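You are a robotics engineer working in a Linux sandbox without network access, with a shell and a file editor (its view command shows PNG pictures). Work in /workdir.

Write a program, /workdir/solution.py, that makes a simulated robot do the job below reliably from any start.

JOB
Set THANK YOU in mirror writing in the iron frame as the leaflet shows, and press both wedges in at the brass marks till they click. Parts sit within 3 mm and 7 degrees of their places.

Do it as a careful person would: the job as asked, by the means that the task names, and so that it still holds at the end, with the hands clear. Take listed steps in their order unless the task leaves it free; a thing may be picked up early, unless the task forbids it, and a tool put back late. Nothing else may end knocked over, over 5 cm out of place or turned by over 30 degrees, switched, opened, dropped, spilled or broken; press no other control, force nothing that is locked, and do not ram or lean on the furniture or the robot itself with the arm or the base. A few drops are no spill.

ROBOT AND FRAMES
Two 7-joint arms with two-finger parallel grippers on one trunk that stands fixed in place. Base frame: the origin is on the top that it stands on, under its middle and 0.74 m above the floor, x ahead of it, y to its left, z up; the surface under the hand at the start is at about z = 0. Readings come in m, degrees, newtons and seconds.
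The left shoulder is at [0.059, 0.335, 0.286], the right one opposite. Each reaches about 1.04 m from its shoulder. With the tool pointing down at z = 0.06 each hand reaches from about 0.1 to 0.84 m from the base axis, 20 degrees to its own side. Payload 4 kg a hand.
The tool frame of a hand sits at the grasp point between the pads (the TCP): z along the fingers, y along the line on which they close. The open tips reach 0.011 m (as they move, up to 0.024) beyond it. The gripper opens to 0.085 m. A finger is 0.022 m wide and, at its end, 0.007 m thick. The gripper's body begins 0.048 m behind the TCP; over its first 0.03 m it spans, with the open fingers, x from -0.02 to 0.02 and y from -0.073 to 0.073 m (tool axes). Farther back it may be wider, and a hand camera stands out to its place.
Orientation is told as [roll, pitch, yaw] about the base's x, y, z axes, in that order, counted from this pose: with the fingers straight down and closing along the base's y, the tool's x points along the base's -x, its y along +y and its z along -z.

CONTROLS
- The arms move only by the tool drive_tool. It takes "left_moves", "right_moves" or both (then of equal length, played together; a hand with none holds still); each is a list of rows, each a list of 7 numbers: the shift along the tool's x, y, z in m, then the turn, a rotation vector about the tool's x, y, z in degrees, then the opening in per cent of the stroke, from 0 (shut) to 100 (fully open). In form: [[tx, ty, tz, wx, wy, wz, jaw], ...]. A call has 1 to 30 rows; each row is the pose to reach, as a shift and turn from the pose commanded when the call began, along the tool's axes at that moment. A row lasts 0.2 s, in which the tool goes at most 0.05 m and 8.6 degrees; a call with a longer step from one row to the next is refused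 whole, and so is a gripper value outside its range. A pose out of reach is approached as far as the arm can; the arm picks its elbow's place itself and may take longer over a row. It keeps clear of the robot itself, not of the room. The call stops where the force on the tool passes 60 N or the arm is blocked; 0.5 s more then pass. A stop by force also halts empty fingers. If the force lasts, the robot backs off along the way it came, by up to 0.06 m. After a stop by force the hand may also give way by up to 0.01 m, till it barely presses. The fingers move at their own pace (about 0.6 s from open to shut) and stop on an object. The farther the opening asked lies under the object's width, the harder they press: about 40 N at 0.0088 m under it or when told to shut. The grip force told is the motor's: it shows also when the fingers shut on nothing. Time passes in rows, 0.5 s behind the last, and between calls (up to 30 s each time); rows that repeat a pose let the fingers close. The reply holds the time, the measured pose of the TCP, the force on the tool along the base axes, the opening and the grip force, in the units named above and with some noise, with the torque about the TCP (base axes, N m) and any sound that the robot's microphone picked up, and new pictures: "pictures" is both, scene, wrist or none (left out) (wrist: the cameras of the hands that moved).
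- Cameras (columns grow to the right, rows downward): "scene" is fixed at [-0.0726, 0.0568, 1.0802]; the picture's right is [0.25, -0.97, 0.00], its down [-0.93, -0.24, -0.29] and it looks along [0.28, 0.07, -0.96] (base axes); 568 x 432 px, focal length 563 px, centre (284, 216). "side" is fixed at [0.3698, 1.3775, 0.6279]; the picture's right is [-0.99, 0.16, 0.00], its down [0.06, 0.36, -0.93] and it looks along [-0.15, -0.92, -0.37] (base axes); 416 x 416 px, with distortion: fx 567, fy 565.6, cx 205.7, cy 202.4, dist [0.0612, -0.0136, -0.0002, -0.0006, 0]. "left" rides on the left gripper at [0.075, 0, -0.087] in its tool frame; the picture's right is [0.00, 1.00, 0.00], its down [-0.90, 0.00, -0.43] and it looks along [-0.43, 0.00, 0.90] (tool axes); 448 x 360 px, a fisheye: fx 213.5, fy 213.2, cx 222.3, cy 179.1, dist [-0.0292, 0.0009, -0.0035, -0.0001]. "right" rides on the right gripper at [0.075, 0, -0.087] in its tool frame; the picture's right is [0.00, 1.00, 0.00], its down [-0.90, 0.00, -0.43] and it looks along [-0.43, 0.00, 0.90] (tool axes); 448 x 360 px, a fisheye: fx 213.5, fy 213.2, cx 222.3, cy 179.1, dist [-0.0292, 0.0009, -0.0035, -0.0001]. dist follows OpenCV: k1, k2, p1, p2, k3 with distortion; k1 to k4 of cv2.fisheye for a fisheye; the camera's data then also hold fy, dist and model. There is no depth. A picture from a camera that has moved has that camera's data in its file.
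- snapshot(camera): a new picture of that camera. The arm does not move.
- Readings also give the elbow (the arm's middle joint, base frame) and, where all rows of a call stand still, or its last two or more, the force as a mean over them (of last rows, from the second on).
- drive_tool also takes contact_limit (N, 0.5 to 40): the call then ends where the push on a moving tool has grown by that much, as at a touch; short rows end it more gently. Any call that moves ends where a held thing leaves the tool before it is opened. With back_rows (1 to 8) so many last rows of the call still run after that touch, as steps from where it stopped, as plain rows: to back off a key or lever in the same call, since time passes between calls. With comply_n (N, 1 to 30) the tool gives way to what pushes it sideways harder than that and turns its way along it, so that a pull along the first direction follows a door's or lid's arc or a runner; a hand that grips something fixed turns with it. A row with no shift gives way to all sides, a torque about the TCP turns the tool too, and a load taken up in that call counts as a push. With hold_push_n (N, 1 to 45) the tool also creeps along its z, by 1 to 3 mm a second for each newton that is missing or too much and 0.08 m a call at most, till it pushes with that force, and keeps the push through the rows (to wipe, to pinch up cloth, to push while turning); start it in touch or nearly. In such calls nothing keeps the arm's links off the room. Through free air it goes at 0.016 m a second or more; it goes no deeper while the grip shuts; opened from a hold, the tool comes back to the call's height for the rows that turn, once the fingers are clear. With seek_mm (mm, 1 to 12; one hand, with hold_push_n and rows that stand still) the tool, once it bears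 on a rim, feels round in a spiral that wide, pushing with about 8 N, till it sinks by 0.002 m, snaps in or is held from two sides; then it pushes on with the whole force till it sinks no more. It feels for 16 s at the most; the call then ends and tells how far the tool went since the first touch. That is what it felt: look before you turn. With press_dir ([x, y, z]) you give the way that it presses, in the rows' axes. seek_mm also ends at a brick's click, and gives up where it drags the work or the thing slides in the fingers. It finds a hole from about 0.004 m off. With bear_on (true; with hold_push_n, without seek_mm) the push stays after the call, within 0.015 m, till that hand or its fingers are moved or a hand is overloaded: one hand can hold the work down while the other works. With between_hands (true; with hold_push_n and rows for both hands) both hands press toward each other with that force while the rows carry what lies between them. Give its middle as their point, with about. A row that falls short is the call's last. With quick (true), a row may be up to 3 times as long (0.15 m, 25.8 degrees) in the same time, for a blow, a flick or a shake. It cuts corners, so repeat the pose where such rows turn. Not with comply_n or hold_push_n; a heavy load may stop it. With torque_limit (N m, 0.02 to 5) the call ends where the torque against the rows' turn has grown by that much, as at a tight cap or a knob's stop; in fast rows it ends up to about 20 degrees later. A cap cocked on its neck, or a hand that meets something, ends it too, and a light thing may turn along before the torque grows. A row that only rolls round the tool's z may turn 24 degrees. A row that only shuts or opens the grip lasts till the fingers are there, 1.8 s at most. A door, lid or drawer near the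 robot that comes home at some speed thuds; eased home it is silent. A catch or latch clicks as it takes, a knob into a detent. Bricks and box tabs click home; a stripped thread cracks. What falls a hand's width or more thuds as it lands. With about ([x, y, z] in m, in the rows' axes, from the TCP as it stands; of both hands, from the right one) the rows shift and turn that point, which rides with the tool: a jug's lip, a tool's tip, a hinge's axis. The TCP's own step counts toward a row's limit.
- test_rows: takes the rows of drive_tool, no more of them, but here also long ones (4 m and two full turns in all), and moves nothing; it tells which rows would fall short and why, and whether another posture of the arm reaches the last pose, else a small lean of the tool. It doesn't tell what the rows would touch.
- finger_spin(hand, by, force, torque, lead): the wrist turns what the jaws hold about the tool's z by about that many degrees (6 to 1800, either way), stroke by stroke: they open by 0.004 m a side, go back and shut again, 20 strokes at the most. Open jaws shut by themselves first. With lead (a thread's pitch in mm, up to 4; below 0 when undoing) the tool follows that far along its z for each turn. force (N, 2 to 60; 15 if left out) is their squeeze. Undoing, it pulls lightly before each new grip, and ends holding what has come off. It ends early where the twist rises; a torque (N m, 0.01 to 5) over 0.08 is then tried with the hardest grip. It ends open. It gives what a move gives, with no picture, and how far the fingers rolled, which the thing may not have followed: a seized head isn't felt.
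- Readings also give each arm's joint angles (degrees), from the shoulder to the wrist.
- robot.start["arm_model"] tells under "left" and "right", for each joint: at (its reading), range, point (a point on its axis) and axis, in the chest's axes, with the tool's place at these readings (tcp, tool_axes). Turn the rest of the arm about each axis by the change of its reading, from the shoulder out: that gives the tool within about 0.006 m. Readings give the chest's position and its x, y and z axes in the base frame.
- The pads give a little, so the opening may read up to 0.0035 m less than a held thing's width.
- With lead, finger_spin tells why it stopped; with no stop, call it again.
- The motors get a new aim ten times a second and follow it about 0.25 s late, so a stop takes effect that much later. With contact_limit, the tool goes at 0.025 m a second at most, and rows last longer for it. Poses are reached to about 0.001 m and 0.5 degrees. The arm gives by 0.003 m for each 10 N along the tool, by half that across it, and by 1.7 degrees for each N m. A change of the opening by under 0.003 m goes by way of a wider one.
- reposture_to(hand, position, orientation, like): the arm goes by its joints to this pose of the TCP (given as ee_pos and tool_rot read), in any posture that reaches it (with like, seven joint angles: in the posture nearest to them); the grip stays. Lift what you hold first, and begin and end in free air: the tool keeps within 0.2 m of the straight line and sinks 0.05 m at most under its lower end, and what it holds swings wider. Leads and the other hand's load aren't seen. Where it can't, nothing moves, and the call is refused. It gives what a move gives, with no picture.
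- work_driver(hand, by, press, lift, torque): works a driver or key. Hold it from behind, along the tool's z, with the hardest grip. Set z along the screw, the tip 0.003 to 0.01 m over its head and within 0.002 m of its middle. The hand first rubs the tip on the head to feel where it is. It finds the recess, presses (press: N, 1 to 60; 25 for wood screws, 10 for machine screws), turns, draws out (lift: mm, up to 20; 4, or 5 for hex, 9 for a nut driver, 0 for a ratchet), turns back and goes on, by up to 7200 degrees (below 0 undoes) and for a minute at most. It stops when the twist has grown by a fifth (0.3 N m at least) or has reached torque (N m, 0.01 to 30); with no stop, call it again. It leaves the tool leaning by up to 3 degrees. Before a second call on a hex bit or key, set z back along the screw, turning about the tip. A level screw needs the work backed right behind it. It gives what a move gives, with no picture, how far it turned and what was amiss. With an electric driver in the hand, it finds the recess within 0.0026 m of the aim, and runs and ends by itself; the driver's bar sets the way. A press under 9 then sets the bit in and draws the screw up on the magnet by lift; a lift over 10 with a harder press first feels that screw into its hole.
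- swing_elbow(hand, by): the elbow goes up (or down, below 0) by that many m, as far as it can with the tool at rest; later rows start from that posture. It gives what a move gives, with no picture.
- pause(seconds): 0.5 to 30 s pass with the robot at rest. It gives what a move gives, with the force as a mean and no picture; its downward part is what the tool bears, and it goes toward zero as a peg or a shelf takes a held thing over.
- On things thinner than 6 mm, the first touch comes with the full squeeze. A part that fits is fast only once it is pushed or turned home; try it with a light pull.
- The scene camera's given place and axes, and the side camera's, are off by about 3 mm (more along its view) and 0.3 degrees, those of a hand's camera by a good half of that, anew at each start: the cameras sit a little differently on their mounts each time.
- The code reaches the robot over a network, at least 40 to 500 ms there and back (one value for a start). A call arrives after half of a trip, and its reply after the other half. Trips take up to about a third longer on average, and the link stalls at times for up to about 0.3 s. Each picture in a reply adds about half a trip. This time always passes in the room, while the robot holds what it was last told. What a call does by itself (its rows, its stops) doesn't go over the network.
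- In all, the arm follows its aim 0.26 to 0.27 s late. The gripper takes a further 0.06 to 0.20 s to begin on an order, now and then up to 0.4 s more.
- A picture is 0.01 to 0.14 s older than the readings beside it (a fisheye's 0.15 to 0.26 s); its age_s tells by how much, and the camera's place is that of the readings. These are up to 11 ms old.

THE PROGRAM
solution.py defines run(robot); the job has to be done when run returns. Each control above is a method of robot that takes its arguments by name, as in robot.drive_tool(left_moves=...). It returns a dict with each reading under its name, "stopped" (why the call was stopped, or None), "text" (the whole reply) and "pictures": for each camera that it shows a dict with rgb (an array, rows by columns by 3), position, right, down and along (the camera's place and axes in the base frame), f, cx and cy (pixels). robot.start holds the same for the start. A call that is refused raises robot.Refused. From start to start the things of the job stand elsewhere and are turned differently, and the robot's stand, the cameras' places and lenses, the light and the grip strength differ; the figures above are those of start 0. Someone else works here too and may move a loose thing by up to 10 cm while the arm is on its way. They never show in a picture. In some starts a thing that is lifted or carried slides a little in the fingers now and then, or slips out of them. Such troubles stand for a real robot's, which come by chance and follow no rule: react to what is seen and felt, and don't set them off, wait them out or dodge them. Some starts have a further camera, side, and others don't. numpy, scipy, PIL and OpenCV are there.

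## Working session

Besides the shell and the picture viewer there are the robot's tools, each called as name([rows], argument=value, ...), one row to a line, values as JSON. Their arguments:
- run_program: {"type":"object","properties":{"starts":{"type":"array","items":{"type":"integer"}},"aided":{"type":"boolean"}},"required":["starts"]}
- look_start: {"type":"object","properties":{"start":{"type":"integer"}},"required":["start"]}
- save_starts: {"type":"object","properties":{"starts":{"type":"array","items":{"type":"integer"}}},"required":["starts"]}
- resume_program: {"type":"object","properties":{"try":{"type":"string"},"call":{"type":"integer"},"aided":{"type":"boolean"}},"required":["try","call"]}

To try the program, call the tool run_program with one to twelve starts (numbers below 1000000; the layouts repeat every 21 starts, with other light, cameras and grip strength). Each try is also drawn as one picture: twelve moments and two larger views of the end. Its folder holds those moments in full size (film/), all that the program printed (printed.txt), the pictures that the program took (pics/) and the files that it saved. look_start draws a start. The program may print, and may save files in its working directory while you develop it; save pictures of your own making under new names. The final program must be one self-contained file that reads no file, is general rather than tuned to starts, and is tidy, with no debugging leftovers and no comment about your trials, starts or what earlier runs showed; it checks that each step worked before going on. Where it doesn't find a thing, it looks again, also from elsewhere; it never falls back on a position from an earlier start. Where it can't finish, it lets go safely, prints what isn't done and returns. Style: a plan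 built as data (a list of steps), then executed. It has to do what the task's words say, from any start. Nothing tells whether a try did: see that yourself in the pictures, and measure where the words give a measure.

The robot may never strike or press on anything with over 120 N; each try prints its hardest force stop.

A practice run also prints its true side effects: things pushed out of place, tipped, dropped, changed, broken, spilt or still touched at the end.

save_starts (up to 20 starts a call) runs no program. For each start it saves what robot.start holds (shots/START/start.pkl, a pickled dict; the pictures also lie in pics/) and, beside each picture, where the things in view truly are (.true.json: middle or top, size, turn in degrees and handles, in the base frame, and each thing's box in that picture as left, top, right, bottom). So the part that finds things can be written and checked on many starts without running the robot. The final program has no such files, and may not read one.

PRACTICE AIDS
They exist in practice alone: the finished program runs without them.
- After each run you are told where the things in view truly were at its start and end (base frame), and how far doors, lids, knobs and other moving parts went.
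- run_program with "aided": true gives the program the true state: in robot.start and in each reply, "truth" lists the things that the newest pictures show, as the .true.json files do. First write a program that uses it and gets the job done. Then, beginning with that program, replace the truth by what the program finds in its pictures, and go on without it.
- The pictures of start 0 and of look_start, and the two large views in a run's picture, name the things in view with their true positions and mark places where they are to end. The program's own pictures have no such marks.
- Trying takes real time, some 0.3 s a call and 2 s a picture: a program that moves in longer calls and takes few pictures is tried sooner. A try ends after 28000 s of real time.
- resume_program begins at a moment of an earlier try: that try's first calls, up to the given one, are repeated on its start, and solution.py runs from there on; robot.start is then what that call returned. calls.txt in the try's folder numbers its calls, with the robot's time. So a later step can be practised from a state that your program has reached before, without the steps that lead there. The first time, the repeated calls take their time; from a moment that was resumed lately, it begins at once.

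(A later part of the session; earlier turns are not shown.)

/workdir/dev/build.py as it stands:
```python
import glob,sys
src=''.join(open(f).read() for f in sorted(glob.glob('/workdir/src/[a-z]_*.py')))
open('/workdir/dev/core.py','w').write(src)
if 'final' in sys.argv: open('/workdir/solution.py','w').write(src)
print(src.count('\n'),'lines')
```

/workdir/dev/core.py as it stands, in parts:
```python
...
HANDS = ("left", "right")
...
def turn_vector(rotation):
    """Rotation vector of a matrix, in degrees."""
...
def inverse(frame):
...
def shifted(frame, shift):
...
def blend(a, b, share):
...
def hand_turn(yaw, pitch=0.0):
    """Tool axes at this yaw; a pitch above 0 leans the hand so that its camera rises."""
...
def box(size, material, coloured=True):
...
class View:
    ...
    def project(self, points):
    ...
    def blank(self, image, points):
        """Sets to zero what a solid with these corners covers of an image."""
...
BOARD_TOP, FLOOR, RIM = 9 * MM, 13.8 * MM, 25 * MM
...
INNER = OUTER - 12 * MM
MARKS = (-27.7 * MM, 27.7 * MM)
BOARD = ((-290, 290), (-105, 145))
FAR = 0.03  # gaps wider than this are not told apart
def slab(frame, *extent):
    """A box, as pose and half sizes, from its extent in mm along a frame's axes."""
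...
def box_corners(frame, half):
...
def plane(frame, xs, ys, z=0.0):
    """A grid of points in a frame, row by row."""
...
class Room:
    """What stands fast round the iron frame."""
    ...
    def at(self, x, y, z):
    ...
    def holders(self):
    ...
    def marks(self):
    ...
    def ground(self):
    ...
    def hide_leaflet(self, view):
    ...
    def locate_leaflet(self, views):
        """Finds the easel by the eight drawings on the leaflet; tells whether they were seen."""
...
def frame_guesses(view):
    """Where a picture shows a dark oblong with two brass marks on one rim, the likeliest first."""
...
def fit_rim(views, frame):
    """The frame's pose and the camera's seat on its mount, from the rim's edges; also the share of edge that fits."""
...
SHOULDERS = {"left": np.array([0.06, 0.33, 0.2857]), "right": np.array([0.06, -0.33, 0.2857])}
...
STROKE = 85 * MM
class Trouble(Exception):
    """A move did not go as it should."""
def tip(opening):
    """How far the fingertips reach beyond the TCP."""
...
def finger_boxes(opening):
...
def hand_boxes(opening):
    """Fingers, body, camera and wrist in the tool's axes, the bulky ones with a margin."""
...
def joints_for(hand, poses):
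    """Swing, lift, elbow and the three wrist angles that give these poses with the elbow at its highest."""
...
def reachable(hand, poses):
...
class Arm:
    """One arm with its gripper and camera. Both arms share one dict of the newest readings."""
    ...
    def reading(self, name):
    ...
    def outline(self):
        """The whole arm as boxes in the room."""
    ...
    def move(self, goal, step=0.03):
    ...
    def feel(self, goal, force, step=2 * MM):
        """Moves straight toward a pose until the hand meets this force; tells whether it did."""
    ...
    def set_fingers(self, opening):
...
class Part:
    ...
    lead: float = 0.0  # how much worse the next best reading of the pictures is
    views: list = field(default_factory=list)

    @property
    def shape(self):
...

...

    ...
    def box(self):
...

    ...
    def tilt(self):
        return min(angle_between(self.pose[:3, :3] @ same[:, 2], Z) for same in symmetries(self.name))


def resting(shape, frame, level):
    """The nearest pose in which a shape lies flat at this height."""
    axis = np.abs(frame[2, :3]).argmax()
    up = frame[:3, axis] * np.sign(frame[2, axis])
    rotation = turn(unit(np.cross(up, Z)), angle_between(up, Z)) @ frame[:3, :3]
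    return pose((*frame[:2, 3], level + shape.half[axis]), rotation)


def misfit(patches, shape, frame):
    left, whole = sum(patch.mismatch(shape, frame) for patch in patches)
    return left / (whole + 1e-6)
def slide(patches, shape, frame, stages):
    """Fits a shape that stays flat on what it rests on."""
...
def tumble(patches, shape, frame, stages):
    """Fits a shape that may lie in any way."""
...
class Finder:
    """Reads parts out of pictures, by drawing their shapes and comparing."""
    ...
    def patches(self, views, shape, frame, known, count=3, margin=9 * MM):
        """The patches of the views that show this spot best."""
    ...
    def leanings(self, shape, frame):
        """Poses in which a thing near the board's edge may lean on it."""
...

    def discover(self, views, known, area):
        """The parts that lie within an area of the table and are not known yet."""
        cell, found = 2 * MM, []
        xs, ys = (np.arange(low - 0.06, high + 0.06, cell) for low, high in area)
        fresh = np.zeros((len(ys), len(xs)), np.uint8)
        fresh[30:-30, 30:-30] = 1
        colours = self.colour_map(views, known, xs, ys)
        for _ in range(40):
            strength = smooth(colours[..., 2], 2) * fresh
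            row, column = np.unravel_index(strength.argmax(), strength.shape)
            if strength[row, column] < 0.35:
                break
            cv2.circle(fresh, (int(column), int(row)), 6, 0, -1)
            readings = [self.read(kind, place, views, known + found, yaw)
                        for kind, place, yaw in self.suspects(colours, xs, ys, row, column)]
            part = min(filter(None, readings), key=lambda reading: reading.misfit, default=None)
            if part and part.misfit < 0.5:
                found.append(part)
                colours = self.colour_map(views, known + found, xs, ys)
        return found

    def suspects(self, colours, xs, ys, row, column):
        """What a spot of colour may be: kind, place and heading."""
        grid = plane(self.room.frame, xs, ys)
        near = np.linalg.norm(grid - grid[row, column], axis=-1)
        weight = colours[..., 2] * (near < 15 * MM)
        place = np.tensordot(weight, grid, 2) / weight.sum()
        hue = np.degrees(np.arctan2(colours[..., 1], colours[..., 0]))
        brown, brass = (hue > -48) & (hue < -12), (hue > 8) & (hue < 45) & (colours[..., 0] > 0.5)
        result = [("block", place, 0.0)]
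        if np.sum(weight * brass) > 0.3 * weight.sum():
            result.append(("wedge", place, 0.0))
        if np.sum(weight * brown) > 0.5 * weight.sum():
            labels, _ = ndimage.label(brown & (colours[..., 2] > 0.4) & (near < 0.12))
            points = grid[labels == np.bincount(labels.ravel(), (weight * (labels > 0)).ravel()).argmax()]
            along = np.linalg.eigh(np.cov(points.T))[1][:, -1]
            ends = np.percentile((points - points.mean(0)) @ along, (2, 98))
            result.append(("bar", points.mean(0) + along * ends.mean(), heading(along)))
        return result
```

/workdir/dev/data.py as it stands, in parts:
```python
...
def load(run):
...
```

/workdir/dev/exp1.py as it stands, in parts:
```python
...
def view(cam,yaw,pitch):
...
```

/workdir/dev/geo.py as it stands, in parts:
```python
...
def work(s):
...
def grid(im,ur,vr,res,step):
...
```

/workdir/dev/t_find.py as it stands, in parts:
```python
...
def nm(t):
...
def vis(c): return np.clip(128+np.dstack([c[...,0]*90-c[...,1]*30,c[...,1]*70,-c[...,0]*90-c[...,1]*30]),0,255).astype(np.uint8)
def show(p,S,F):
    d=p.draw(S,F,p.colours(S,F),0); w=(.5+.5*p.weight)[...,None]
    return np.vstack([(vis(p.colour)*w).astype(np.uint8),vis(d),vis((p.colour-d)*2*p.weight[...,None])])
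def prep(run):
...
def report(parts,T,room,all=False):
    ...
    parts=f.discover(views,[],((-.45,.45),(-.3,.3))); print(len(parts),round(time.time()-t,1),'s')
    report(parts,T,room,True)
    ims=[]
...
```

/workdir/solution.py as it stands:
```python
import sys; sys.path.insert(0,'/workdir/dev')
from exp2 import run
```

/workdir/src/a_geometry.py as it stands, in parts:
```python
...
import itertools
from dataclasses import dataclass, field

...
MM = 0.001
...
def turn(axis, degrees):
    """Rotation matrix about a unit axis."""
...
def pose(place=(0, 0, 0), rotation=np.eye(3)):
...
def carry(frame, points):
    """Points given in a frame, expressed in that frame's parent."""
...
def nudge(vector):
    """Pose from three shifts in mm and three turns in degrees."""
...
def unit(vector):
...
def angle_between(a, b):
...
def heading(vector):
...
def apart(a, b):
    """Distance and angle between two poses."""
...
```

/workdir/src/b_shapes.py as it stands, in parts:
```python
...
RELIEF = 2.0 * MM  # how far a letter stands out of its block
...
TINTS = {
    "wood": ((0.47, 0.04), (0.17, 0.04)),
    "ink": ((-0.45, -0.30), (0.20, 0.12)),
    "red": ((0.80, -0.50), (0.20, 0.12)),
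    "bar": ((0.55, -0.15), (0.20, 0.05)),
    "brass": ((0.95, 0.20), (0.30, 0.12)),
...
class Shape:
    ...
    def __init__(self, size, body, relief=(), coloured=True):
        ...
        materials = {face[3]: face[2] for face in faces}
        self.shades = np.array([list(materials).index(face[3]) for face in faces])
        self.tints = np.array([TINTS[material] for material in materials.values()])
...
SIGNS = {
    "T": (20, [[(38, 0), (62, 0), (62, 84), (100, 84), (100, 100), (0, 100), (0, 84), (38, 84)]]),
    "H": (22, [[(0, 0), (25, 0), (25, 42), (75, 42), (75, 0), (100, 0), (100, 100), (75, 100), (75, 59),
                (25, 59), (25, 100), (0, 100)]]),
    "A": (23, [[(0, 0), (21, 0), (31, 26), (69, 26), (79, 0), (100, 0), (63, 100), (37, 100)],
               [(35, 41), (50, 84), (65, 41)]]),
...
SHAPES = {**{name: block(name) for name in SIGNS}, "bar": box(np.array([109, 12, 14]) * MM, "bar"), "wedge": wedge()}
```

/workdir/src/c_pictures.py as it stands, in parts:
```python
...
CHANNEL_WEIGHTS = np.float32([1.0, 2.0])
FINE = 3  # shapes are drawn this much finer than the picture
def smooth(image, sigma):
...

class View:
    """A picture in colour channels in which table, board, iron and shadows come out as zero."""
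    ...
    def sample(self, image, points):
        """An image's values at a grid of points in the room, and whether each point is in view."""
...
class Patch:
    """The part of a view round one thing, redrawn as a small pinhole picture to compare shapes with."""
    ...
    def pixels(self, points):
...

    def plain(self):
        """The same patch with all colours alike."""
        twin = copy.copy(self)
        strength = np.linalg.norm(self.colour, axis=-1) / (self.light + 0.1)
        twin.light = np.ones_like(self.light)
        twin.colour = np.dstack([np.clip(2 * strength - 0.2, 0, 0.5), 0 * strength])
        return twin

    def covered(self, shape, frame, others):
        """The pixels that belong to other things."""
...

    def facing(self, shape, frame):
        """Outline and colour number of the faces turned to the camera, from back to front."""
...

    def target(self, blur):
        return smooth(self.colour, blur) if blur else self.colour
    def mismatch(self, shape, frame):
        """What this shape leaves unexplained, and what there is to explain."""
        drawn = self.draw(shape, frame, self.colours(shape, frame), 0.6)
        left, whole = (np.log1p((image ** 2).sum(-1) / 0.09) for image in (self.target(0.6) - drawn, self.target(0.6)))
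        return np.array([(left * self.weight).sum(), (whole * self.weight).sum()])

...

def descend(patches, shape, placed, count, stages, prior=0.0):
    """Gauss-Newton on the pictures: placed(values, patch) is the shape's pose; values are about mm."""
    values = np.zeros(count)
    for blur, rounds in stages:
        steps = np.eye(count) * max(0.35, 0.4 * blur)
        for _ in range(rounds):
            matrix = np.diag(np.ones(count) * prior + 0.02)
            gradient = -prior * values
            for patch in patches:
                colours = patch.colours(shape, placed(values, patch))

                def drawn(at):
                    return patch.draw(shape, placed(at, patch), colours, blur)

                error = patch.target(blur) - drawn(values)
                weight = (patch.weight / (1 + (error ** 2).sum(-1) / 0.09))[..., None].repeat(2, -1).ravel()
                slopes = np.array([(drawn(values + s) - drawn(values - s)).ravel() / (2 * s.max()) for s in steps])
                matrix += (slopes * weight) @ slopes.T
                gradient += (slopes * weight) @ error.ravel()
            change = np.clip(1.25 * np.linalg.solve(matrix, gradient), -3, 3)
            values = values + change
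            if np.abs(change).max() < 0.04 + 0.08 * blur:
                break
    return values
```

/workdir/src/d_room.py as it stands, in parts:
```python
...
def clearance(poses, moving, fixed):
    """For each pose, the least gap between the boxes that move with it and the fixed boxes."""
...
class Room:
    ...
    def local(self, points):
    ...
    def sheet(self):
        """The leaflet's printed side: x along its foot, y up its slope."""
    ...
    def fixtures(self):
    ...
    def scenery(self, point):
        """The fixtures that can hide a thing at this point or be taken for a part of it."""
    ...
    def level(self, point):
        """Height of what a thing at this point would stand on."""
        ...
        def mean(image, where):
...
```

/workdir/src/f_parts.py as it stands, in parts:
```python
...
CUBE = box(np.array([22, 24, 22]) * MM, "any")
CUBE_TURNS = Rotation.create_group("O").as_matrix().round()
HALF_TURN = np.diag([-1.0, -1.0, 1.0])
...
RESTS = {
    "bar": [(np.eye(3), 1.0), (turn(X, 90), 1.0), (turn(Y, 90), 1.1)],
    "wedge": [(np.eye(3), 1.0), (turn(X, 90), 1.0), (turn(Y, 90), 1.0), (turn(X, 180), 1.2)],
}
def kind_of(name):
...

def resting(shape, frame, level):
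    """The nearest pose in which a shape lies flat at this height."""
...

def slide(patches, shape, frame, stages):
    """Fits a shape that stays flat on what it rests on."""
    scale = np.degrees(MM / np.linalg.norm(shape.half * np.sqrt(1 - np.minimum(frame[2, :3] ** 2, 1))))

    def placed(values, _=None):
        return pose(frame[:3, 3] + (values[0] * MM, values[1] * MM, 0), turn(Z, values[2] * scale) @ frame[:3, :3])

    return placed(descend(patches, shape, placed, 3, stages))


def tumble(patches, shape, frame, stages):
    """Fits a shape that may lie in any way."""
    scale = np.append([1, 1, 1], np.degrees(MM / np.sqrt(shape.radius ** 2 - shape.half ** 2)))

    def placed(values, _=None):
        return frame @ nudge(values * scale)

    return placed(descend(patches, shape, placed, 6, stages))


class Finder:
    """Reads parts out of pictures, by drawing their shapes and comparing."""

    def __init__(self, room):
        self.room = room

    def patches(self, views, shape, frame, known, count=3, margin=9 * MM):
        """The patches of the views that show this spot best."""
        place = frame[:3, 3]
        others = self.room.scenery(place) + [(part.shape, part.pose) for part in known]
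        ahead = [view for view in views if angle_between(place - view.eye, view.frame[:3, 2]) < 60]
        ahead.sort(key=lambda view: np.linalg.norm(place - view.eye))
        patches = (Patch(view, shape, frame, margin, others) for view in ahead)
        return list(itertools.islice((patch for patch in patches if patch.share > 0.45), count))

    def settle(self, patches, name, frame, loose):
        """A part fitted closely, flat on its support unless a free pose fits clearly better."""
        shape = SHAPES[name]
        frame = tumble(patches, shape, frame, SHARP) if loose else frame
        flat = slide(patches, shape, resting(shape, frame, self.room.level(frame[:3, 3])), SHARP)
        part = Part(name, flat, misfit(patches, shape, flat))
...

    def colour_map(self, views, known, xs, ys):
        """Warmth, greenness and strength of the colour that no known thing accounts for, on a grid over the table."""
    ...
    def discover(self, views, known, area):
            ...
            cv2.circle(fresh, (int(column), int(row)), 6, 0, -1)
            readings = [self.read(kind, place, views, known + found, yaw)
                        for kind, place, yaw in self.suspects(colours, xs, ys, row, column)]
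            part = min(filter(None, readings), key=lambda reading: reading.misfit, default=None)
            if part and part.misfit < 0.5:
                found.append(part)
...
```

View /workdir/view/a.png

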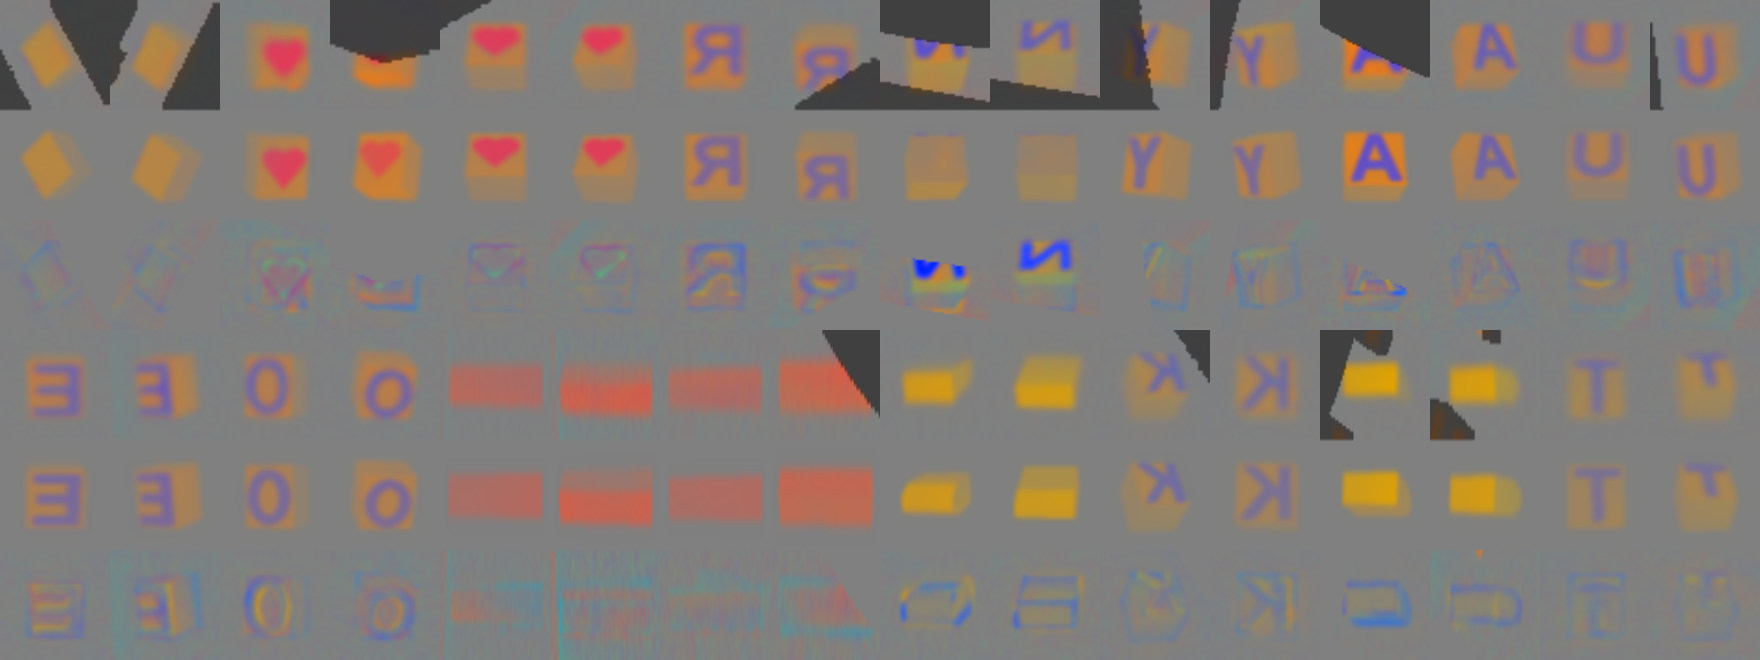

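```bash
cd /workdir && cat > dev/t2.py <<'EOF'
from t_find import *
ims=[]
for run,name in (('007_start0','N'),('007_start1','T'),('007_start1','U')):
    room,vs,T=prep(run); f=Finder(room); views=[v for tag,v in vs if tag!='close']
    t=[t for t in T if nm(t)==name][0]; place=np.array(t['centre'])
    start=resting(CUBE,pose(place),room.level(place)); P=f.patches(views,CUBE,start,[]); plain=[p.plain() for p in P]
    fl=[slide(plain,CUBE,start@pose(rotation=turn(Z,y)),COARSE) for y in (0,45,90,135)]
    print(name,t['yaw'],[(round(misfit(plain,CUBE,F),3),round(heading(F[:,0]))) for F in fl])
    flat=min(fl,key=lambda F:misfit(plain,CUBE,F))
    fr=[tumble(plain,CUBE,F,COARSE) for F in [flat,*f.leanings(CUBE,flat)]]
    print([(round(misfit(plain,CUBE,F),3),round(angle_between(F[:3,2],Z)),np.round((F[:3,3]-place)*1e3,1)) for F in fr])
    for p,q in zip(P,plain):
        ims+=[cv2.resize(np.vstack([vis(p.colour),np.clip(p.light[...,None].repeat(3,-1)*100,0,255).astype(np.uint8),show(q,CUBE,fr[-1])]),(170,850))]
sheet(ims,9)
EOF
cd dev && python t2.py
```

```text
007_start0 frames [[0.24, 0.38, 0.01], [0.37, 0.26, -0.09]] leaflet True [  0. 177.   0.]
N -77.0 [(np.float32(0.172), 2), (np.float32(0.181), 9), (np.float32(0.1), 97), (np.float32(0.1), 98)]
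[(np.float32(0.085), 22, array([-0.7,  0.4, -3.4]))]
007_start1 frames [[-0.25, -0.41, 0.02], [-0.17, -0.47, -0.25]] leaflet True [ 16. 187.   0.]
T -158.0 [(np.float32(0.136), 19), (np.float32(0.135), 21), (np.float32(0.199), 104), (np.float32(0.189), 116)]
[(np.float32(0.074), 16, array([ 0.7,  0.2, -0.8]))]
007_start1 frames [[-0.25, -0.41, 0.02], [-0.17, -0.47, -0.25]] leaflet True [ 16. 187.   0.]
U 120.0 [(np.float32(0.14), 7), (np.float32(0.102), 47), (np.float32(0.106), 112), (np.float32(0.081), 131)]
[(np.float32(0.062), 11, array([ 2.7,  6.6, -6.2]))]
```

View /workdir/view/a.png

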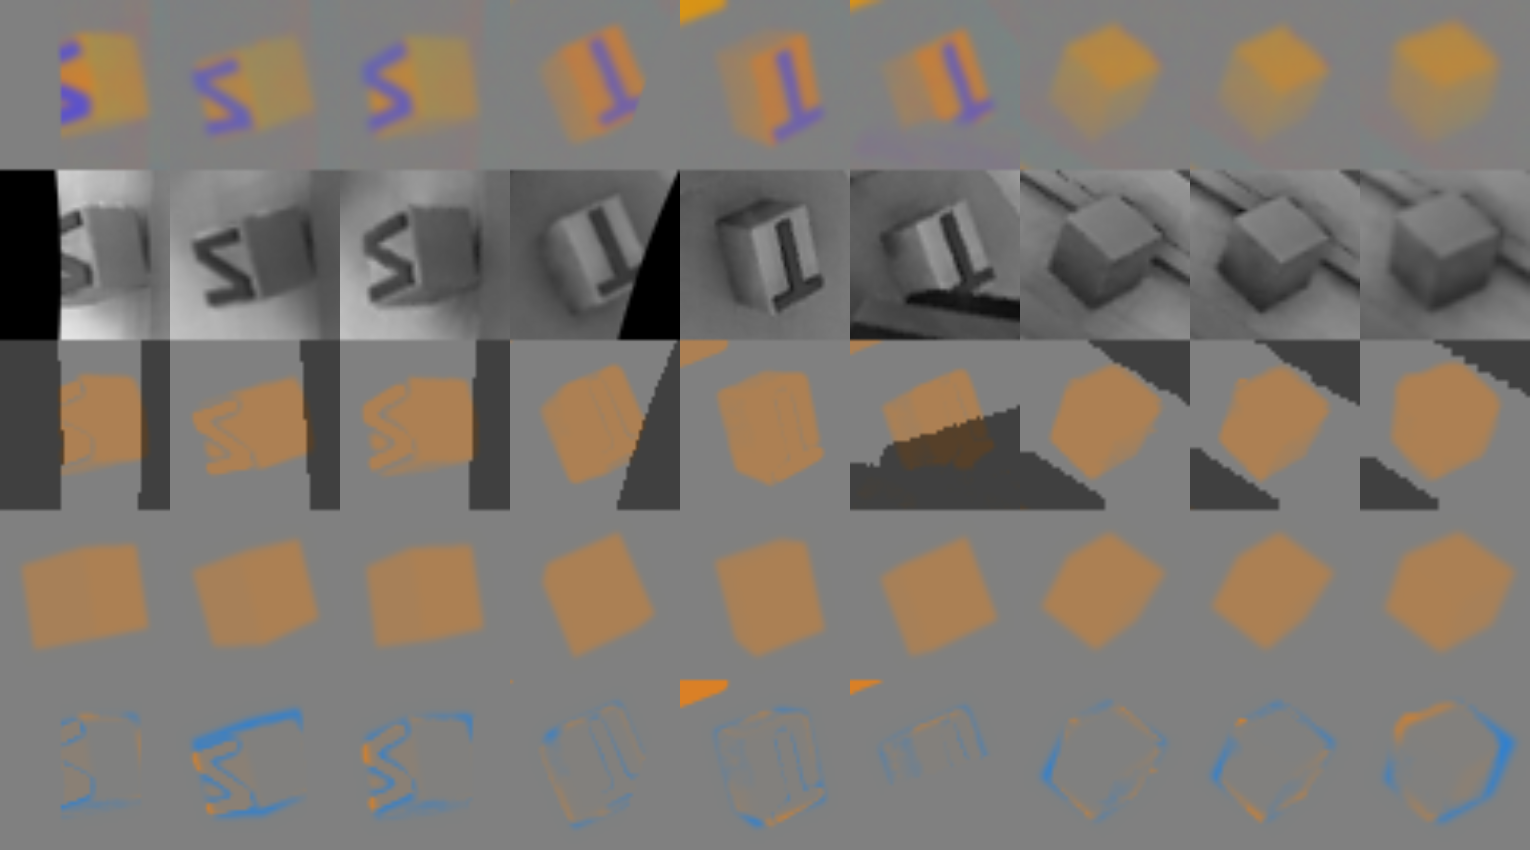

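```bash
cd /workdir && python - <<'EOF'
s=open('src/c_pictures.py').read()
a=s.index('    def plain(self):'); b=s.index('    def covered(')
s=s[:a]+'''    def plain(self):
        """The same patch with all colours alike."""
        twin = copy.copy(self)
        strength = np.linalg.norm(ndimage.maximum_filter(np.abs(self.colour), (2, 2, 1)) + np.abs(self.colour), axis=-1) / 2
        twin.light = np.clip(4 * strength / (self.light + 0.1) - 0.4, 0, 1) * (0.6 + strength)
        twin.colour = twin.light[..., None] * np.float32(TINTS["any"][0])
        return twin

'''.replace("np.linalg.norm(ndimage.maximum_filter(np.abs(self.colour), (2, 2, 1)) + np.abs(self.colour), axis=-1) / 2","np.linalg.norm(self.colour, axis=-1)")+s[b:]
a=s.index('    def facing('); b=s.index('    def target(')
s=s[:a]+'''    def labels(self, shape, frame):
        """A fine drawing of a shape in which each face has its colour's number."""
        points = ((self.pixels(carry(frame, shape.points)) * FINE + (FINE - 1) / 2) * 16).astype(np.int32)
        eye = (self.view.eye - frame[:3, 3]) @ frame[:3, :3]
        shown = np.flatnonzero(shape.normals @ eye > shape.offsets)
        if eye[2] < shape.half[2] - RELIEF:
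            shown = np.concatenate([shown[shown >= shape.body_faces], shown[shown < shape.body_faces]])
        labels = np.zeros(self.size[::-1] * FINE, np.uint8)
        for face in shown.tolist():
            cv2.fillPoly(labels, [points[loop] for loop in shape.loops[face]], shape.shades[face], cv2.LINE_8, 4)
        return labels

    def colours(self, shape, labels):
        """Each face's colour (its material's tint at its brightness in the picture) and the shading over it."""
        labels, kernel = labels[1::FINE, 1::FINE].copy(), np.ones((3, 3), np.uint8)
        inner = cv2.erode(labels, kernel) == cv2.dilate(labels, kernel)
        weight = (self.weight * (0.05 + inner) + 1e-6).ravel()
        total, light, warm, green = (np.bincount(labels.ravel(), weight * np.ravel(v), len(shape.tints) + 1)[1:]
                                     for v in (1.0, self.light, self.colour[..., 0], self.colour[..., 1]))
        tint = np.column_stack([warm, green]) / CHANNEL_WEIGHTS / (light[:, None] + 1e-9)
        tint = np.clip(tint, shape.tints[:, 0] - shape.tints[:, 1], shape.tints[:, 0] + shape.tints[:, 1])
        level = np.maximum((light + 0.01) / (total + 0.01), 0.15)
        inside = self.weight * (inner & (labels > 0))
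        flat = np.append(0, level).astype(np.float32)[labels]
        shading = (smooth(self.light * inside, 2.5) + 0.003) / (smooth(flat * inside, 2.5) + 0.003)
        paints = np.zeros((256, 1, 2), np.float32)
        paints[1:len(level) + 1, 0] = tint * CHANNEL_WEIGHTS * level[:, None]
        return paints, cv2.merge([np.clip(shading, 0.5, 2)] * 2)

    def draw(self, labels, colours, blur):
        paints, shading = colours
        fine = cv2.LUT(cv2.merge([labels] * 2), paints)
        coarse = cv2.blur(fine, (FINE, FINE))[1::FINE, 1::FINE]
        return smooth(coarse * shading, np.hypot(blur, 0.9))

'''+s[b:]
s=s.replace('''        drawn = self.draw(shape, frame, self.colours(shape, frame), 0.6)
        left, whole = (np.log1p((image ** 2).sum(-1) / 0.09) for image in (self.target(0.6) - drawn, self.target(0.6)))
''','''        labels, target = self.labels(shape, frame), self.target(0.6)
        drawn = self.draw(labels, self.colours(shape, labels), 0.6)
        left, whole = (np.log1p(squared(image)) for image in (target - drawn, target))
''')
s=s.replace('''class View:''','''def squared(colour):
    """Squared size of a colour difference, in units of one that starts to count less."""
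    return (colour[..., 0] ** 2 + colour[..., 1] ** 2) / 0.09


class View:''')
a=s.index('def descend(')
s=s[:a]+'''def descend(patches, shape, placed, count, stages, prior=0.0):
    """Gauss-Newton on the pictures: placed(values) is the shape's pose; the values are about mm."""
    values = np.zeros(count)
    for blur, rounds in stages:
        step = max(0.4, 0.4 * blur)
        for _ in range(rounds):
            matrix, gradient = np.diag(np.ones(count) * prior + 0.02), -prior * values
            frames = [placed(values + shift) for shift in np.vstack([np.zeros(count), step * np.eye(count),
                                                                     -step * np.eye(count)])]
            for patch in patches:
                labels = [patch.labels(shape, frame) for frame in frames]
                colours = patch.colours(shape, labels[0])
                drawn = np.array([patch.draw(drawing, colours, blur) for drawing in labels])
                error = patch.target(blur) - drawn[0]
                weight = (patch.weight / (1 + squared(error))).repeat(2)
                slopes = (drawn[1:count + 1] - drawn[count + 1:]).reshape(count, -1) / (2 * step)
                matrix += (slopes * weight) @ slopes.T
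                gradient += (slopes * weight) @ error.ravel()
            change = np.clip(1.4 * np.linalg.solve(matrix, gradient), -3, 3)
            values = values + change
            if np.abs(change).max() < 0.06 + 0.06 * blur:
                break
    return placed(values)
'''
open('src/c_pictures.py','w').write(s)
s=open('src/b_shapes.py').read()
s=s.replace('self.shades = np.array([list(materials).index(face[3]) for face in faces])','self.shades = [list(materials).index(face[3]) + 1 for face in faces]')
open('src/b_shapes.py','w').write(s)

s=open('src/f_parts.py').read()
a=s.index('def slide('); b=s.index('    def colour_map(')
s=s[:a]+'''def slide(patches, shape, frame, stages):
    """Fits a shape that stays flat on what it rests on."""
    scale = np.degrees(MM / np.linalg.norm(shape.half * np.sqrt(1 - np.minimum(frame[2, :3] ** 2, 1))))
    return descend(patches, shape, lambda values: pose(frame[:3, 3] + values * (MM, MM, 0),
                                                       turn(Z, values[2] * scale) @ frame[:3, :3]), 3, stages)


def tumble(patches, shape, frame, stages):
    """Fits a shape that may lie in any way."""
    scale = np.append([1, 1, 1], np.degrees(MM / np.sqrt(shape.radius ** 2 - shape.half ** 2)))
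    return descend(patches, shape, lambda values: frame @ nudge(values * scale), 6, stages)


class Finder:
    """Reads parts out of pictures, by drawing their shapes and comparing."""

    def __init__(self, room):
        self.room = room

    def patches(self, views, shape, frame, known, count=3, margin=9 * MM):
        """Patches of the views that show this spot best, from ways as different as can be."""
        others = self.room.scenery(frame[:3, 3]) + [(part.shape, part.pose) for part in known]
        offsets = np.array([view.eye - frame[:3, 3] for view in views])
        shares = np.array([view.sample(view.valid, carry(frame, shape.corners)[None])[1].mean() for view in views])
        worth = (shares > 0.3) * shares ** 2 * np.maximum(unit(offsets)[:, 2], 0.2) / (offsets ** 2).sum(1)
        patches, least = [], 0.06 * worth.max()
        while len(patches) < count and worth.max() > least:
            k = worth.argmax()
            patch, worth[k] = Patch(views[k], shape, frame, margin, others), 0
            if patch.share > 0.4:
                patches.append(patch)
                worth *= np.clip(np.linalg.norm(unit(offsets) - unit(offsets[k]), axis=1) / 0.6, 0.3, 1) ** 2
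        return patches

    def lying(self, patches, name, frame, stages=SHARP):
        """The reading of a part as flat on its support."""
        shape = SHAPES[name]
        frame = slide(patches, shape, resting(shape, frame, self.room.level(frame[:3, 3])), stages)
        return Part(name, frame, misfit(patches, shape, frame))

    def leaning(self, patches, name, frame, known):
        """The reading of a part in any pose; it counts for less if nothing there holds it so."""
        shape = SHAPES[name]
        frame = tumble(patches, shape, frame, COARSE[:1] + SHARP)
        distance, angle = apart(frame, resting(shape, frame, self.room.level(frame[:3, 3])))
        if angle < 5 and distance < 4 * MM:
            return self.lying(patches, name, frame)
        gaps = np.sort([clearance(frame, [(np.eye(4), shape.half)], [other])[0]
                        for other in self.room.fixtures() + [part.box for part in known]])
        doubt = 1.15 + min(0.15 * (max(abs(gaps[0]) / MM - 1.5, 0) + max(gaps[1] / MM - 2, 0)), 1)
        return Part(name, frame, misfit(patches, shape, frame) * doubt, flat=False)

    def leanings(self, shape, frame):
        """Poses in which a thing near the board's edge may lean on it."""
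        x, y, _ = self.room.local(frame[:3, 3]) / MM
        (left, right), (near, far) = BOARD
        result = []
        for beyond, outward in ((left - x, -X), (x - right, X), (near - y, -Y), (y - far, Y)):
            outward = self.room.frame[:3, :3] @ outward
            reach = np.abs(outward @ frame[:3, :3]) @ shape.half
            if abs(beyond) * MM < reach + 10 * MM:
                rotation = turn(np.cross(Z, outward), min(25, np.degrees(0.7 * BOARD_TOP / reach))) @ frame[:3, :3]
                result.append(pose((*frame[:2, 3], np.abs(rotation[2]) @ shape.half), rotation))
        return result

    def faces(self, patches, body, turns, flat):
        """Every sign on a block's body in each of these turns, the best match first."""
        trials = []
        for name, rotation in itertools.product(SIGNS, turns):
            if len(symmetries(name)) == 1 or tuple(rotation[:, 0]) > (0, 0, 0):
                frame = body @ pose(rotation=rotation) @ pose(RELIEF / 2 * Z)
                frame = resting(SHAPES[name], frame, self.room.level(frame[:3, 3])) if flat else frame
                trials.append(Part(name, frame, misfit(patches, SHAPES[name], frame), flat))
        return sorted(trials, key=fit_of)

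    def block_readings(self, patches, start, known, thorough):
        plain = [patch.plain() for patch in patches]

        def best(frames):
            return min(frames, key=lambda frame: misfit(plain, CUBE, frame))

        start = slide(plain, CUBE, start, COARSE[:1])
        flat = slide(plain, CUBE, best([start @ pose(rotation=turn(Z, yaw)) for yaw in range(0, 180, 10)]), COARSE)
        upright = [rotation for rotation in CUBE_TURNS if rotation[2, 2] == 1]
        trials = self.faces(patches[:2], flat, CUBE_TURNS if thorough else upright, True)
        readings = [self.lying(patches, trial.name, trial.pose) for trial in trials[:3]]
        if not thorough:
            return readings + [self.lying(patches, "O", flat @ pose(rotation=turn(X, 180)))]
        starts = [flat] + [lean for yaw in (0, 30, 60) for lean in self.leanings(CUBE, flat @ pose(rotation=turn(Z, yaw)))]
        free = best([tumble(plain, CUBE, frame, COARSE) for frame in starts])
        if apart(free, flat)[1] > 6 or apart(free, flat)[0] > 4 * MM:
            readings += [self.leaning(patches, trial.name, trial.pose, known)
                         for trial in self.faces(patches[:2], free, CUBE_TURNS, False)[:3]]
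        first = min(readings, key=fit_of)
        trials = self.faces(patches, first.pose @ pose(-RELIEF / 2 * Z), CUBE_TURNS, first.flat)
        rival = next(trial for trial in trials if differ(trials[0], trial))
        return readings + [self.lying(patches, trial.name, trial.pose) if first.flat else
                           self.leaning(patches, trial.name, trial.pose, known) for trial in (trials[0], rival)]

    def plain_readings(self, patches, name, start, known, thorough):
        shape, readings = SHAPES[name], []
        for rest, odds in RESTS[name]:
            frames = [resting(shape, start @ pose(rotation=turn(Z, yaw) @ rest), self.room.level(start[:3, 3]))
                      for yaw in (range(0, 180, 15) if name == "wedge" else [0])]
            frame = slide(patches, shape, min(frames, key=lambda frame: misfit(patches, shape, frame)), COARSE)
            ends = [frame, pose(frame[:3, 3], HALF_TURN @ frame[:3, :3])]
            for flat in ends[:2 if name == "wedge" and rest[2, 2] ** 2 < 0.5 else 1]:
                found = [self.lying(patches, name, flat)]
                if thorough:
                    found += [self.leaning(patches, name, lean, known) for lean in [flat, *self.leanings(shape, flat)]]
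                readings += [replace(part, misfit=part.misfit * odds) for part in found]
        return readings

    def read(self, kind, place, yaw, views, known, thorough=False):
        """The best reading of a thing of this kind at this spot, or None."""
        shape = SHAPES.get(kind, CUBE)
        start = resting(shape, pose(place, turn(Z, yaw)), self.room.level(place))
        patches = self.patches(views, shape, start, known, 3 + thorough, (10 if kind == "block" else 14) * MM)
        if not patches:
            return None
        readings = sorted(self.block_readings(patches, start, known, thorough) if kind == "block" else
                          self.plain_readings(patches, kind, start, known, thorough), key=fit_of)
        part = readings[0]
        rival = next((other.misfit for other in readings if differ(part, other)), 1)
        return replace(part, lead=rival / part.misfit - 1, views=list(views))

'''+s[b:]
s=s.replace('''            readings = [self.read(kind, place, views, known + found, yaw)
                        for kind, place, yaw in self.suspects(colours, xs, ys, row, column)]
            part = min(filter(None, readings), key=lambda reading: reading.misfit, default=None)
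            if part and part.misfit < 0.5:''','''            readings = [self.read(*suspect, views, known + found) for suspect in self.suspects(colours, xs, ys, row, column)]
            part = min(filter(None, readings), key=fit_of, default=None)
            if part and part.misfit < 0.65:''')
s=s.replace('''def resting(''','''def fit_of(part):
    return part.misfit


def differ(a, b):
    """Whether two readings of a thing would have it handled differently."""
    if kind_of(a.name) == "block" and a.tilt > 45:
        return angle_between(a.pose[:3, 2], b.pose[:3, 2]) > 30
    return a.name != b.name or turn_off(a.name, a.pose, b.pose) > 30


def resting(''',1)
s=s.replace('(turn(X, 180), 1.2)','(turn(X, 180), 1.3)')
open('src/f_parts.py','w').write(s)
s=open('src/a_geometry.py').read()
s=s.replace('dataclass, field','dataclass, field, replace')
open('src/a_geometry.py','w').write(s)
s=open('dev/t_find.py').read()
s=s.replace("d=p.draw(S,F,p.colours(S,F),0)","l=p.labels(S,F); d=p.draw(l,p.colours(S,l),0)")
a=s.index("    report(parts,T,room,True)")
s=s[:a]+'''    report(parts,T,room)
    ims=[]; allv=[v for tag,v in vs]; print(' thorough')
    for t in T:
        p=min(parts,key=lambda p:np.linalg.norm(p.place-t['centre']))
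        if not t['tilt'] and p.name==nm(t) and p.tilt<3 and p.name!='wedge': continue
        known=[q for q in parts if q is not p]; t0=time.time()
        q=f.read(kind_of(p.name),p.place,heading(p.pose[:,0]),allv,known,True)
        report([q],[t],room,True); tt=time.time()-t0
        for pa in f.patches(allv,q.shape,q.pose,known,4): ims.append(cv2.resize(show(pa,q.shape,q.pose),(110,330)))
    print(' last took',round(tt,1))
    sheet(ims,16)
'''
open('dev/t_find.py','w').write(s)
EOF
python dev/build.py; python dev/t_find.py 007_start1 007_start0
```

```text
1080 lines
007_start1 frames [[-0.25, -0.41, 0.02], [-0.17, -0.47, -0.25]] leaflet True [ 16. 187.   0.]
16 46.4 s
   BAD U 90 [-0.04  0.17] -> O [-1.2 -0.4 -1.5] yaw 4 tilt 180 flat True mis 0.08 lead 3.35
   BAD heart 90 [ 0.31 -0.11] -> O [-1.4  1.   0.5] yaw -66 tilt 180 flat True mis 0.05 lead 8.6
 thorough
   BAD U 90 [-0.04  0.17] -> T [-0.   0.1 -0.5] yaw 2 tilt 90 flat True mis 0.04 lead 0.07
    heart 90 [ 0.31 -0.11] -> heart [-0.   0.2  0. ] yaw 174 tilt 90 flat True mis 0.04 lead 1.04
    wedge 0 [-0.05  0.09] -> wedge [-0.1  0.1  0. ] yaw -1 tilt 0 flat True mis 0.08 lead 0.82
    wedge 0 [0.04 0.09] -> wedge [ 0.3 -0.1  0. ] yaw 0 tilt 0 flat True mis 0.08 lead 1.71
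 last took 2.8
007_start0 frames [[0.24, 0.38, 0.01], [0.37, 0.26, -0.09]] leaflet True [  0. 177.   0.]
16 30.9 s
   BAD H 90 [-0.18  0.16] -> O [-2.   0.3  0.5] yaw -27 tilt 180 flat True mis 0.05 lead 8.26
   BAD N 23 [-0.02 -0.12] -> U [-2.4 -1.4 -3.5] yaw -178 tilt 0 flat True mis 0.6 lead 0.02
 thorough
   BAD H 90 [-0.18  0.16] -> U [-0.1  0.  -0.5] yaw -20 tilt 90 flat True mis 0.05 lead 0.56
    N 23 [-0.02 -0.12] -> N [ 0.5 -0.2  1.2] yaw 1 tilt 24 flat False mis 0.1 lead 1.34
    wedge 0 [-0.11  0.05] -> wedge [ 0.4 -0.2  0. ] yaw 1 tilt 0 flat True mis 0.08 lead 1.97
    wedge 0 [0.   0.09] -> wedge [ 0.1 -0.4  0. ] yaw 0 tilt 0 flat True mis 0.1 lead 1.79
 last took 1.9
```

```bash
cd /workdir/dev && python -m cProfile -s tottime t_find.py 007_start0 | grep -A22 tottime | cut -c1-130; nproc
```

```text
   ncalls  tottime  percall  cumtime  percall filename:lineno(function)
      540    5.811    0.011    5.811    0.011 {filter2D}
     6688    4.267    0.001    8.489    0.001 core.py:228(project)
       17    4.230    0.249   17.950    1.056 core.py:1027(colour_map)
    81528    3.727    0.000    3.727    0.000 {GaussianBlur}
   130097    3.211    0.000    3.240    0.000 core.py:39(carry)
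    39520    3.200    0.000    3.200    0.000 {method 'reduce' of 'numpy.ufunc' objects}
    45144    2.788    0.000    2.788    0.000 {blur}
     5336    2.561    0.000    2.561    0.000 {remap}
    45143    2.471    0.000    2.471    0.000 {LUT}
    45143    1.910    0.000    4.876    0.000 core.py:335(labels)
    12041    1.311    0.000    4.507    0.000 core.py:347(colours)
    45143    1.295    0.000    8.203    0.000 core.py:364(draw)
   312905    0.987    0.000    0.987    0.000 {fillPoly}
    60205    0.861    0.000    1.108    0.000 core.py:352(<genexpr>)
    13824    0.840    0.000    3.537    0.000 _linalg.py:2623(norm)
     6687    0.798    0.000    0.969    0.000 _polynomial_impl.py:711(polyval)
     6688    0.759    0.000    0.768    0.000 shape_base.py:380(stack)
       29    0.674    0.023    2.440    0.084 core.py:252(balanced)
      219    0.635    0.003   13.889    0.063 core.py:394(descend)
      719    0.623    0.001    0.638    0.001 _shape_base_impl.py:676(dstack)
    57184    0.581    0.000    0.581    0.000 {merge}
    45670    0.503    0.000    0.769    0.000 core.py:302(pixels)
2
```

```bash
cd /workdir && python - <<'EOF'
s=open('src/f_parts.py').read()
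a=s.index('    def colour_map(')
s=s[:a]+'''    def discover(self, views, known, area):
        """The parts that lie within an area of the table and are not known yet."""
        colours, found = ColourMap(views, self.room, area), []
        colours.erase([part.box for part in known] + self.room.holders() + self.room.marks())
        for suspects in itertools.islice(colours.spots(), 40):
            readings = [self.read(*suspect, views, known + found) for suspect in suspects]
            part = min(filter(None, readings), key=fit_of, default=None)
            if part and part.misfit < 0.7:
                found.append(part)
                colours.erase([part.box])
        return found


class ColourMap:
    """The table from above, merged from several views: warmth, greenness and strength of colour."""

    def __init__(self, views, room, area):
        xs, ys = (np.arange(low - 0.06, high + 0.06, 2 * MM) for low, high in area)
        self.grid, self.layers = plane(room.frame, xs, ys, 17 * MM), []
        self.fresh = np.pad(np.ones((len(ys) - 60, len(xs) - 60), np.uint8), 30)
        for view in views:
            tint = view.channels[..., :2] * CHANNEL_WEIGHTS / (view.channels[..., 2:] + 15)
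            image = np.dstack([tint, np.clip(7 * np.linalg.norm(tint, axis=-1) - 1, 0, 1)])
            distance = np.linalg.norm(self.grid - view.eye, axis=-1)
            weight = view.sample(view.valid, self.grid)[1] * (distance < 0.45) * (view.eye[2] / distance ** 2) ** 4
            self.layers.append((view, image, view.project(self.grid).astype(np.float32), weight.astype(np.float32)))

    def erase(self, boxes):
        for (view, image, _, _), (frame, half) in itertools.product(self.layers, boxes):
            view.blank(image, box_corners(frame, half + 2 * MM))

    def merged(self):
        total = sum(cv2.remap(image, pixels, None, cv2.INTER_LINEAR) * weight[..., None]
                    for _, image, pixels, weight in self.layers)
        return total / (sum(layer[3] for layer in self.layers)[..., None] + 1e-6)

    def spots(self):
        """For each spot of colour that is left, what it may be: kind, place and heading."""
        while True:
            colours = self.merged()
            strength = smooth(colours[..., 2], 2) * self.fresh
            row, column = np.unravel_index(strength.argmax(), strength.shape)
            if strength[row, column] < 0.35:
                return
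            cv2.circle(self.fresh, (int(column), int(row)), 6, 0, -1)
            near = np.linalg.norm(self.grid - self.grid[row, column], axis=-1)
            weight = colours[..., 2] * (near < 15 * MM)
            place = np.tensordot(weight, self.grid, 2) / weight.sum()
            hue = np.degrees(np.arctan2(colours[..., 1], colours[..., 0]))
            brown = (hue > -48) & (hue < -12) & (colours[..., 2] > 0.4) & (near < 0.12)
            brass = (hue > 8) & (hue < 45) & (colours[..., 0] > 0.5)
            suspects = [("block", place, 0.0)]
            if np.sum(weight * brass) > 0.3 * weight.sum():
                suspects.append(("wedge", place, 0.0))
            if np.sum(weight * brown) > 0.5 * weight.sum():
                labels, _ = ndimage.label(brown)
                points = self.grid[labels == np.bincount(labels.ravel(), (weight * brown).ravel()).argmax()]
                along = np.linalg.eigh(np.cov(points.T, bias=True))[1][:, -1]
                ends = np.percentile((points - points.mean(0)) @ along, (2, 98))
                suspects.append(("bar", points.mean(0) + along * ends.mean(), heading(along)))
            yield suspects
'''
s=s.replace('''    def discover(self''','''    def refit(self, part, view, known):
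        """A known part fitted to a new view as well; None if the view does not show it, else also how well it fits."""
        patches = self.patches([view], part.shape, part.pose, known)
        if not patches:
            return None
        frame = slide(patches, part.shape, part.pose, COARSE[:1] + SHARP)
        return replace(part, pose=frame, misfit=misfit(patches, part.shape, frame), views=[*part.views, view])

    def discover(self''')
s=s.replace('"""A known part fitted to a new view as well; None if the view does not show it, else also how well it fits."""','"""A known part as a new view shows it, or None if it is not in that view."""')
open('src/f_parts.py','w').write(s)
EOF
cat > src/g_grips.py <<'EOF'


# ---------------------------------------------------------------- choosing grips

PAD = np.array([11, 37]) * MM  # half the width of a finger's pad, and its length


@dataclass
class Hold:
    """A way to take a part and where to put it."""
    arm: Arm
    tool: np.ndarray  # the tool's pose in the part's axes
    width: float
    gap: float  # between each open finger and the part
    goal: np.ndarray = None


def grip_pose(width, closing, approach, point):
    """The tool's pose when its fingertips end at this point."""
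    return pose(point - tip(width) * approach, np.column_stack([np.cross(closing, approach), closing, approach]))


def all_grips(part):
    """For each axis that the fingers can close along: width, tool poses in the part's axes, and how firm each is."""
    half, down = part.shape.half, -part.pose[2, :3]
    for axis in np.flatnonzero((half < 20 * MM) & (np.abs(down) < 0.66)):
        closing, first, second = np.roll(np.eye(3), -axis, axis=0)
        across = np.linspace(-0.95, 0.95, 15)
        face = (across[:, None, None] * first + across[:, None] * second).reshape(-1, 3) * half
        cell = 4 * np.prod(np.delete(half, axis)) / len(face)
        tools, firmness = [], []
        for approach in (turn(closing, angle) @ first for angle in range(0, 360, 15)):
            if approach @ down < 0.45:
                continue
            side, depth = np.cross(closing, approach), min(np.abs(approach) @ half, 16 * MM)
            for reach, offset in itertools.product(np.arange(4 * MM - depth, depth, 2.5 * MM), np.arange(-8, 9, 4) * MM):
                behind = reach - face @ approach
                held = face[(behind > 0) & (behind < PAD[1]) & (np.abs(face @ side - offset) < PAD[0])]
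                if len(held) * cell > 40 * MM ** 2:
                    firm = min(len(held) * cell / (220 * MM ** 2), 1) - 15 * np.linalg.norm(held.mean(0))
                    for way in (1, -1):
                        tools.append(grip_pose(2 * half[axis], way * closing, approach, reach * approach + offset * side))
                        firmness.append(firm - 0.25 * (axis == 2))
        yield 2 * half[axis], np.array(tools), np.array(firmness)


def lifted(tools, height):
    """Tool poses drawn up by a height, in the direction that keeps the fingers astride the part."""
    tools = np.array(tools)
    tools[..., :3, 3] += height * unit(Z - tools[..., :3, 1] * tools[..., 2:3, 1])
    return tools


def hover_height(part_pose, shape):
    return max(55 * MM, np.abs(part_pose[2, :3]) @ shape.half + 35 * MM)


def leeway(hand, tools, width, gap, height, ground, obstacles):
    """How much room the hand has to come down to each tool pose and to shut there; below 0 where it cannot."""
    room = np.where(reachable(hand, tools) & reachable(hand, lifted(tools, height)), FAR, -1.0)
    wide = hand_boxes(width + 2 * gap)
    for rise, boxes, fixed, bonus in ((0, finger_boxes(width), ground, 3 * MM), (0, wide, ground, 3 * MM),
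                                      (0, wide, obstacles, 0), (height / 3, wide, obstacles, 0), (height, wide, obstacles, 0)):
        left = room > -2 * MM
        if left.any():
            least = clearance(lifted(tools[left], rise), boxes, fixed)
            room[left] = np.minimum(room[left], np.where(least < 0.9 * MM, -1, least + bonus) if bonus else least)
    return room


def flips_left(name, rotation):
    """How many quarter turns part a resting pose from upright."""
    if name == "bar":
        return (1, 2, 0)[np.abs(rotation[2]).argmax()]
    return round(1 - rotation[2, 2])


REST_TURNS = [np.eye(3), turn(X, 90), turn(X, -90), turn(Y, 90), turn(Y, -90), turn(X, 180)]
EOF
cat > src/h_shop.py <<'EOF'


# ---------------------------------------------------------------- handling the parts

TABLE = ((-0.46, 0.46), (-0.32, 0.3))
SPARES = ("E", "R")


class Shop:
    """The two arms, and what is known of the room and the parts."""

    def __init__(self, robot):
        self.robot, self.readings = robot, dict(robot.start)
        self.arms = [Arm(robot, self.readings, hand) for hand in HANDS]
        self.arm, self.parked = self.arms[0], []
        self.room = self.finder = None
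        self.parts, self.surveyed = [], False

    # ---- moving about

    def others(self, part):
        return [other for other in self.parts if other is not part]

    def obstacles(self, arm):
        idle, = (other for other in self.arms if other is not arm)
        unknown = [] if self.surveyed else [slab(self.room.frame, (-600, 600), (-400, 400), (0, 40))]
        return (self.room.fixtures() + [part.box for part in self.parts] + unknown
                + (idle.outline() if idle in self.parked or arm is self.arm else []))

    def park(self, arm):
        """Draws an arm back to where it is farthest from the work."""
        spots = np.array([pose(SHOULDERS[arm.hand] * (1, 1, 0) + turn(Z, angle) @ (0.23, 0, 0.26), hand_turn(angle + 180))
                          for angle in range(-90, 91, 10)])
        x, y, _ = self.room.local(spots[:, :3, 3]).T
        free = (clearance(spots, hand_boxes(STROKE), self.room.upright()) >= FAR) & (y > -0.37) & (np.abs(x) < 0.5)
        self.arm = arm
        arm.travel(spots[np.argmax(np.hypot(x, y) * free)], self.obstacles(arm))
        self.parked.append(arm)

    def go(self, arm, goal):
        for other in self.arms:
            if other is not arm and other not in self.parked:
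                self.park(other)
        self.arm, self.parked = arm, [other for other in self.parked if other is not arm]
        arm.travel(goal, self.obstacles(arm))

    def effort(self, arm, tools):
        """A rough cost, in degrees of joint travel, of bringing an arm to each tool pose."""
        joints = joints_for(arm.hand, tools)
        strain = np.maximum(np.abs(joints - (0, 30, 95, 0, 60, 0)) - (90, 35, 35, 60, 38, 140), 0).sum(1)
        return np.abs(joints - joints_for(arm.hand, arm.pose)).max(1) + 5 * strain + 150 * (arm is not self.arm)

    # ---- looking

    def look(self):
        view = self.arm.look()
        self.room.hide_leaflet(view)
        return view

    def aim(self, point, distance, pitches, liking=lambda arm, tools, ways: 0, arms=None):
        """Brings a camera to a free spot at this distance from a point; tells whether there was one."""
        choices = []
        for arm in arms or self.arms:
            turns = np.array([hand_turn(yaw, pitch) for yaw in range(0, 360, 15) for pitch in pitches])
            ways = turns @ turn(Y, -14) @ -Z
            tools = np.array([pose(point + distance * way - rotation @ arm.lens, rotation)
                              for way, rotation in zip(ways, turns)])
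            free = reachable(arm.hand, tools) & (clearance(tools, hand_boxes(STROKE), self.obstacles(arm)) > 12 * MM)
            sights = [pose(point + share * distance * way) for way in ways for share in (0.25, 0.5, 0.75)]
            clear = clearance(sights, [(np.eye(4), np.full(3, 8 * MM))], self.room.upright()).reshape(-1, 3).min(1) > 0
            costs = self.effort(arm, tools) + liking(arm, tools, ways)
            choices += [(cost, arm, tool) for cost, tool in zip(costs[free & clear], tools[free & clear])]
        if choices:
            _, arm, tool = min(choices, key=lambda choice: choice[0])
            arm.asked = STROKE
            self.go(arm, tool)
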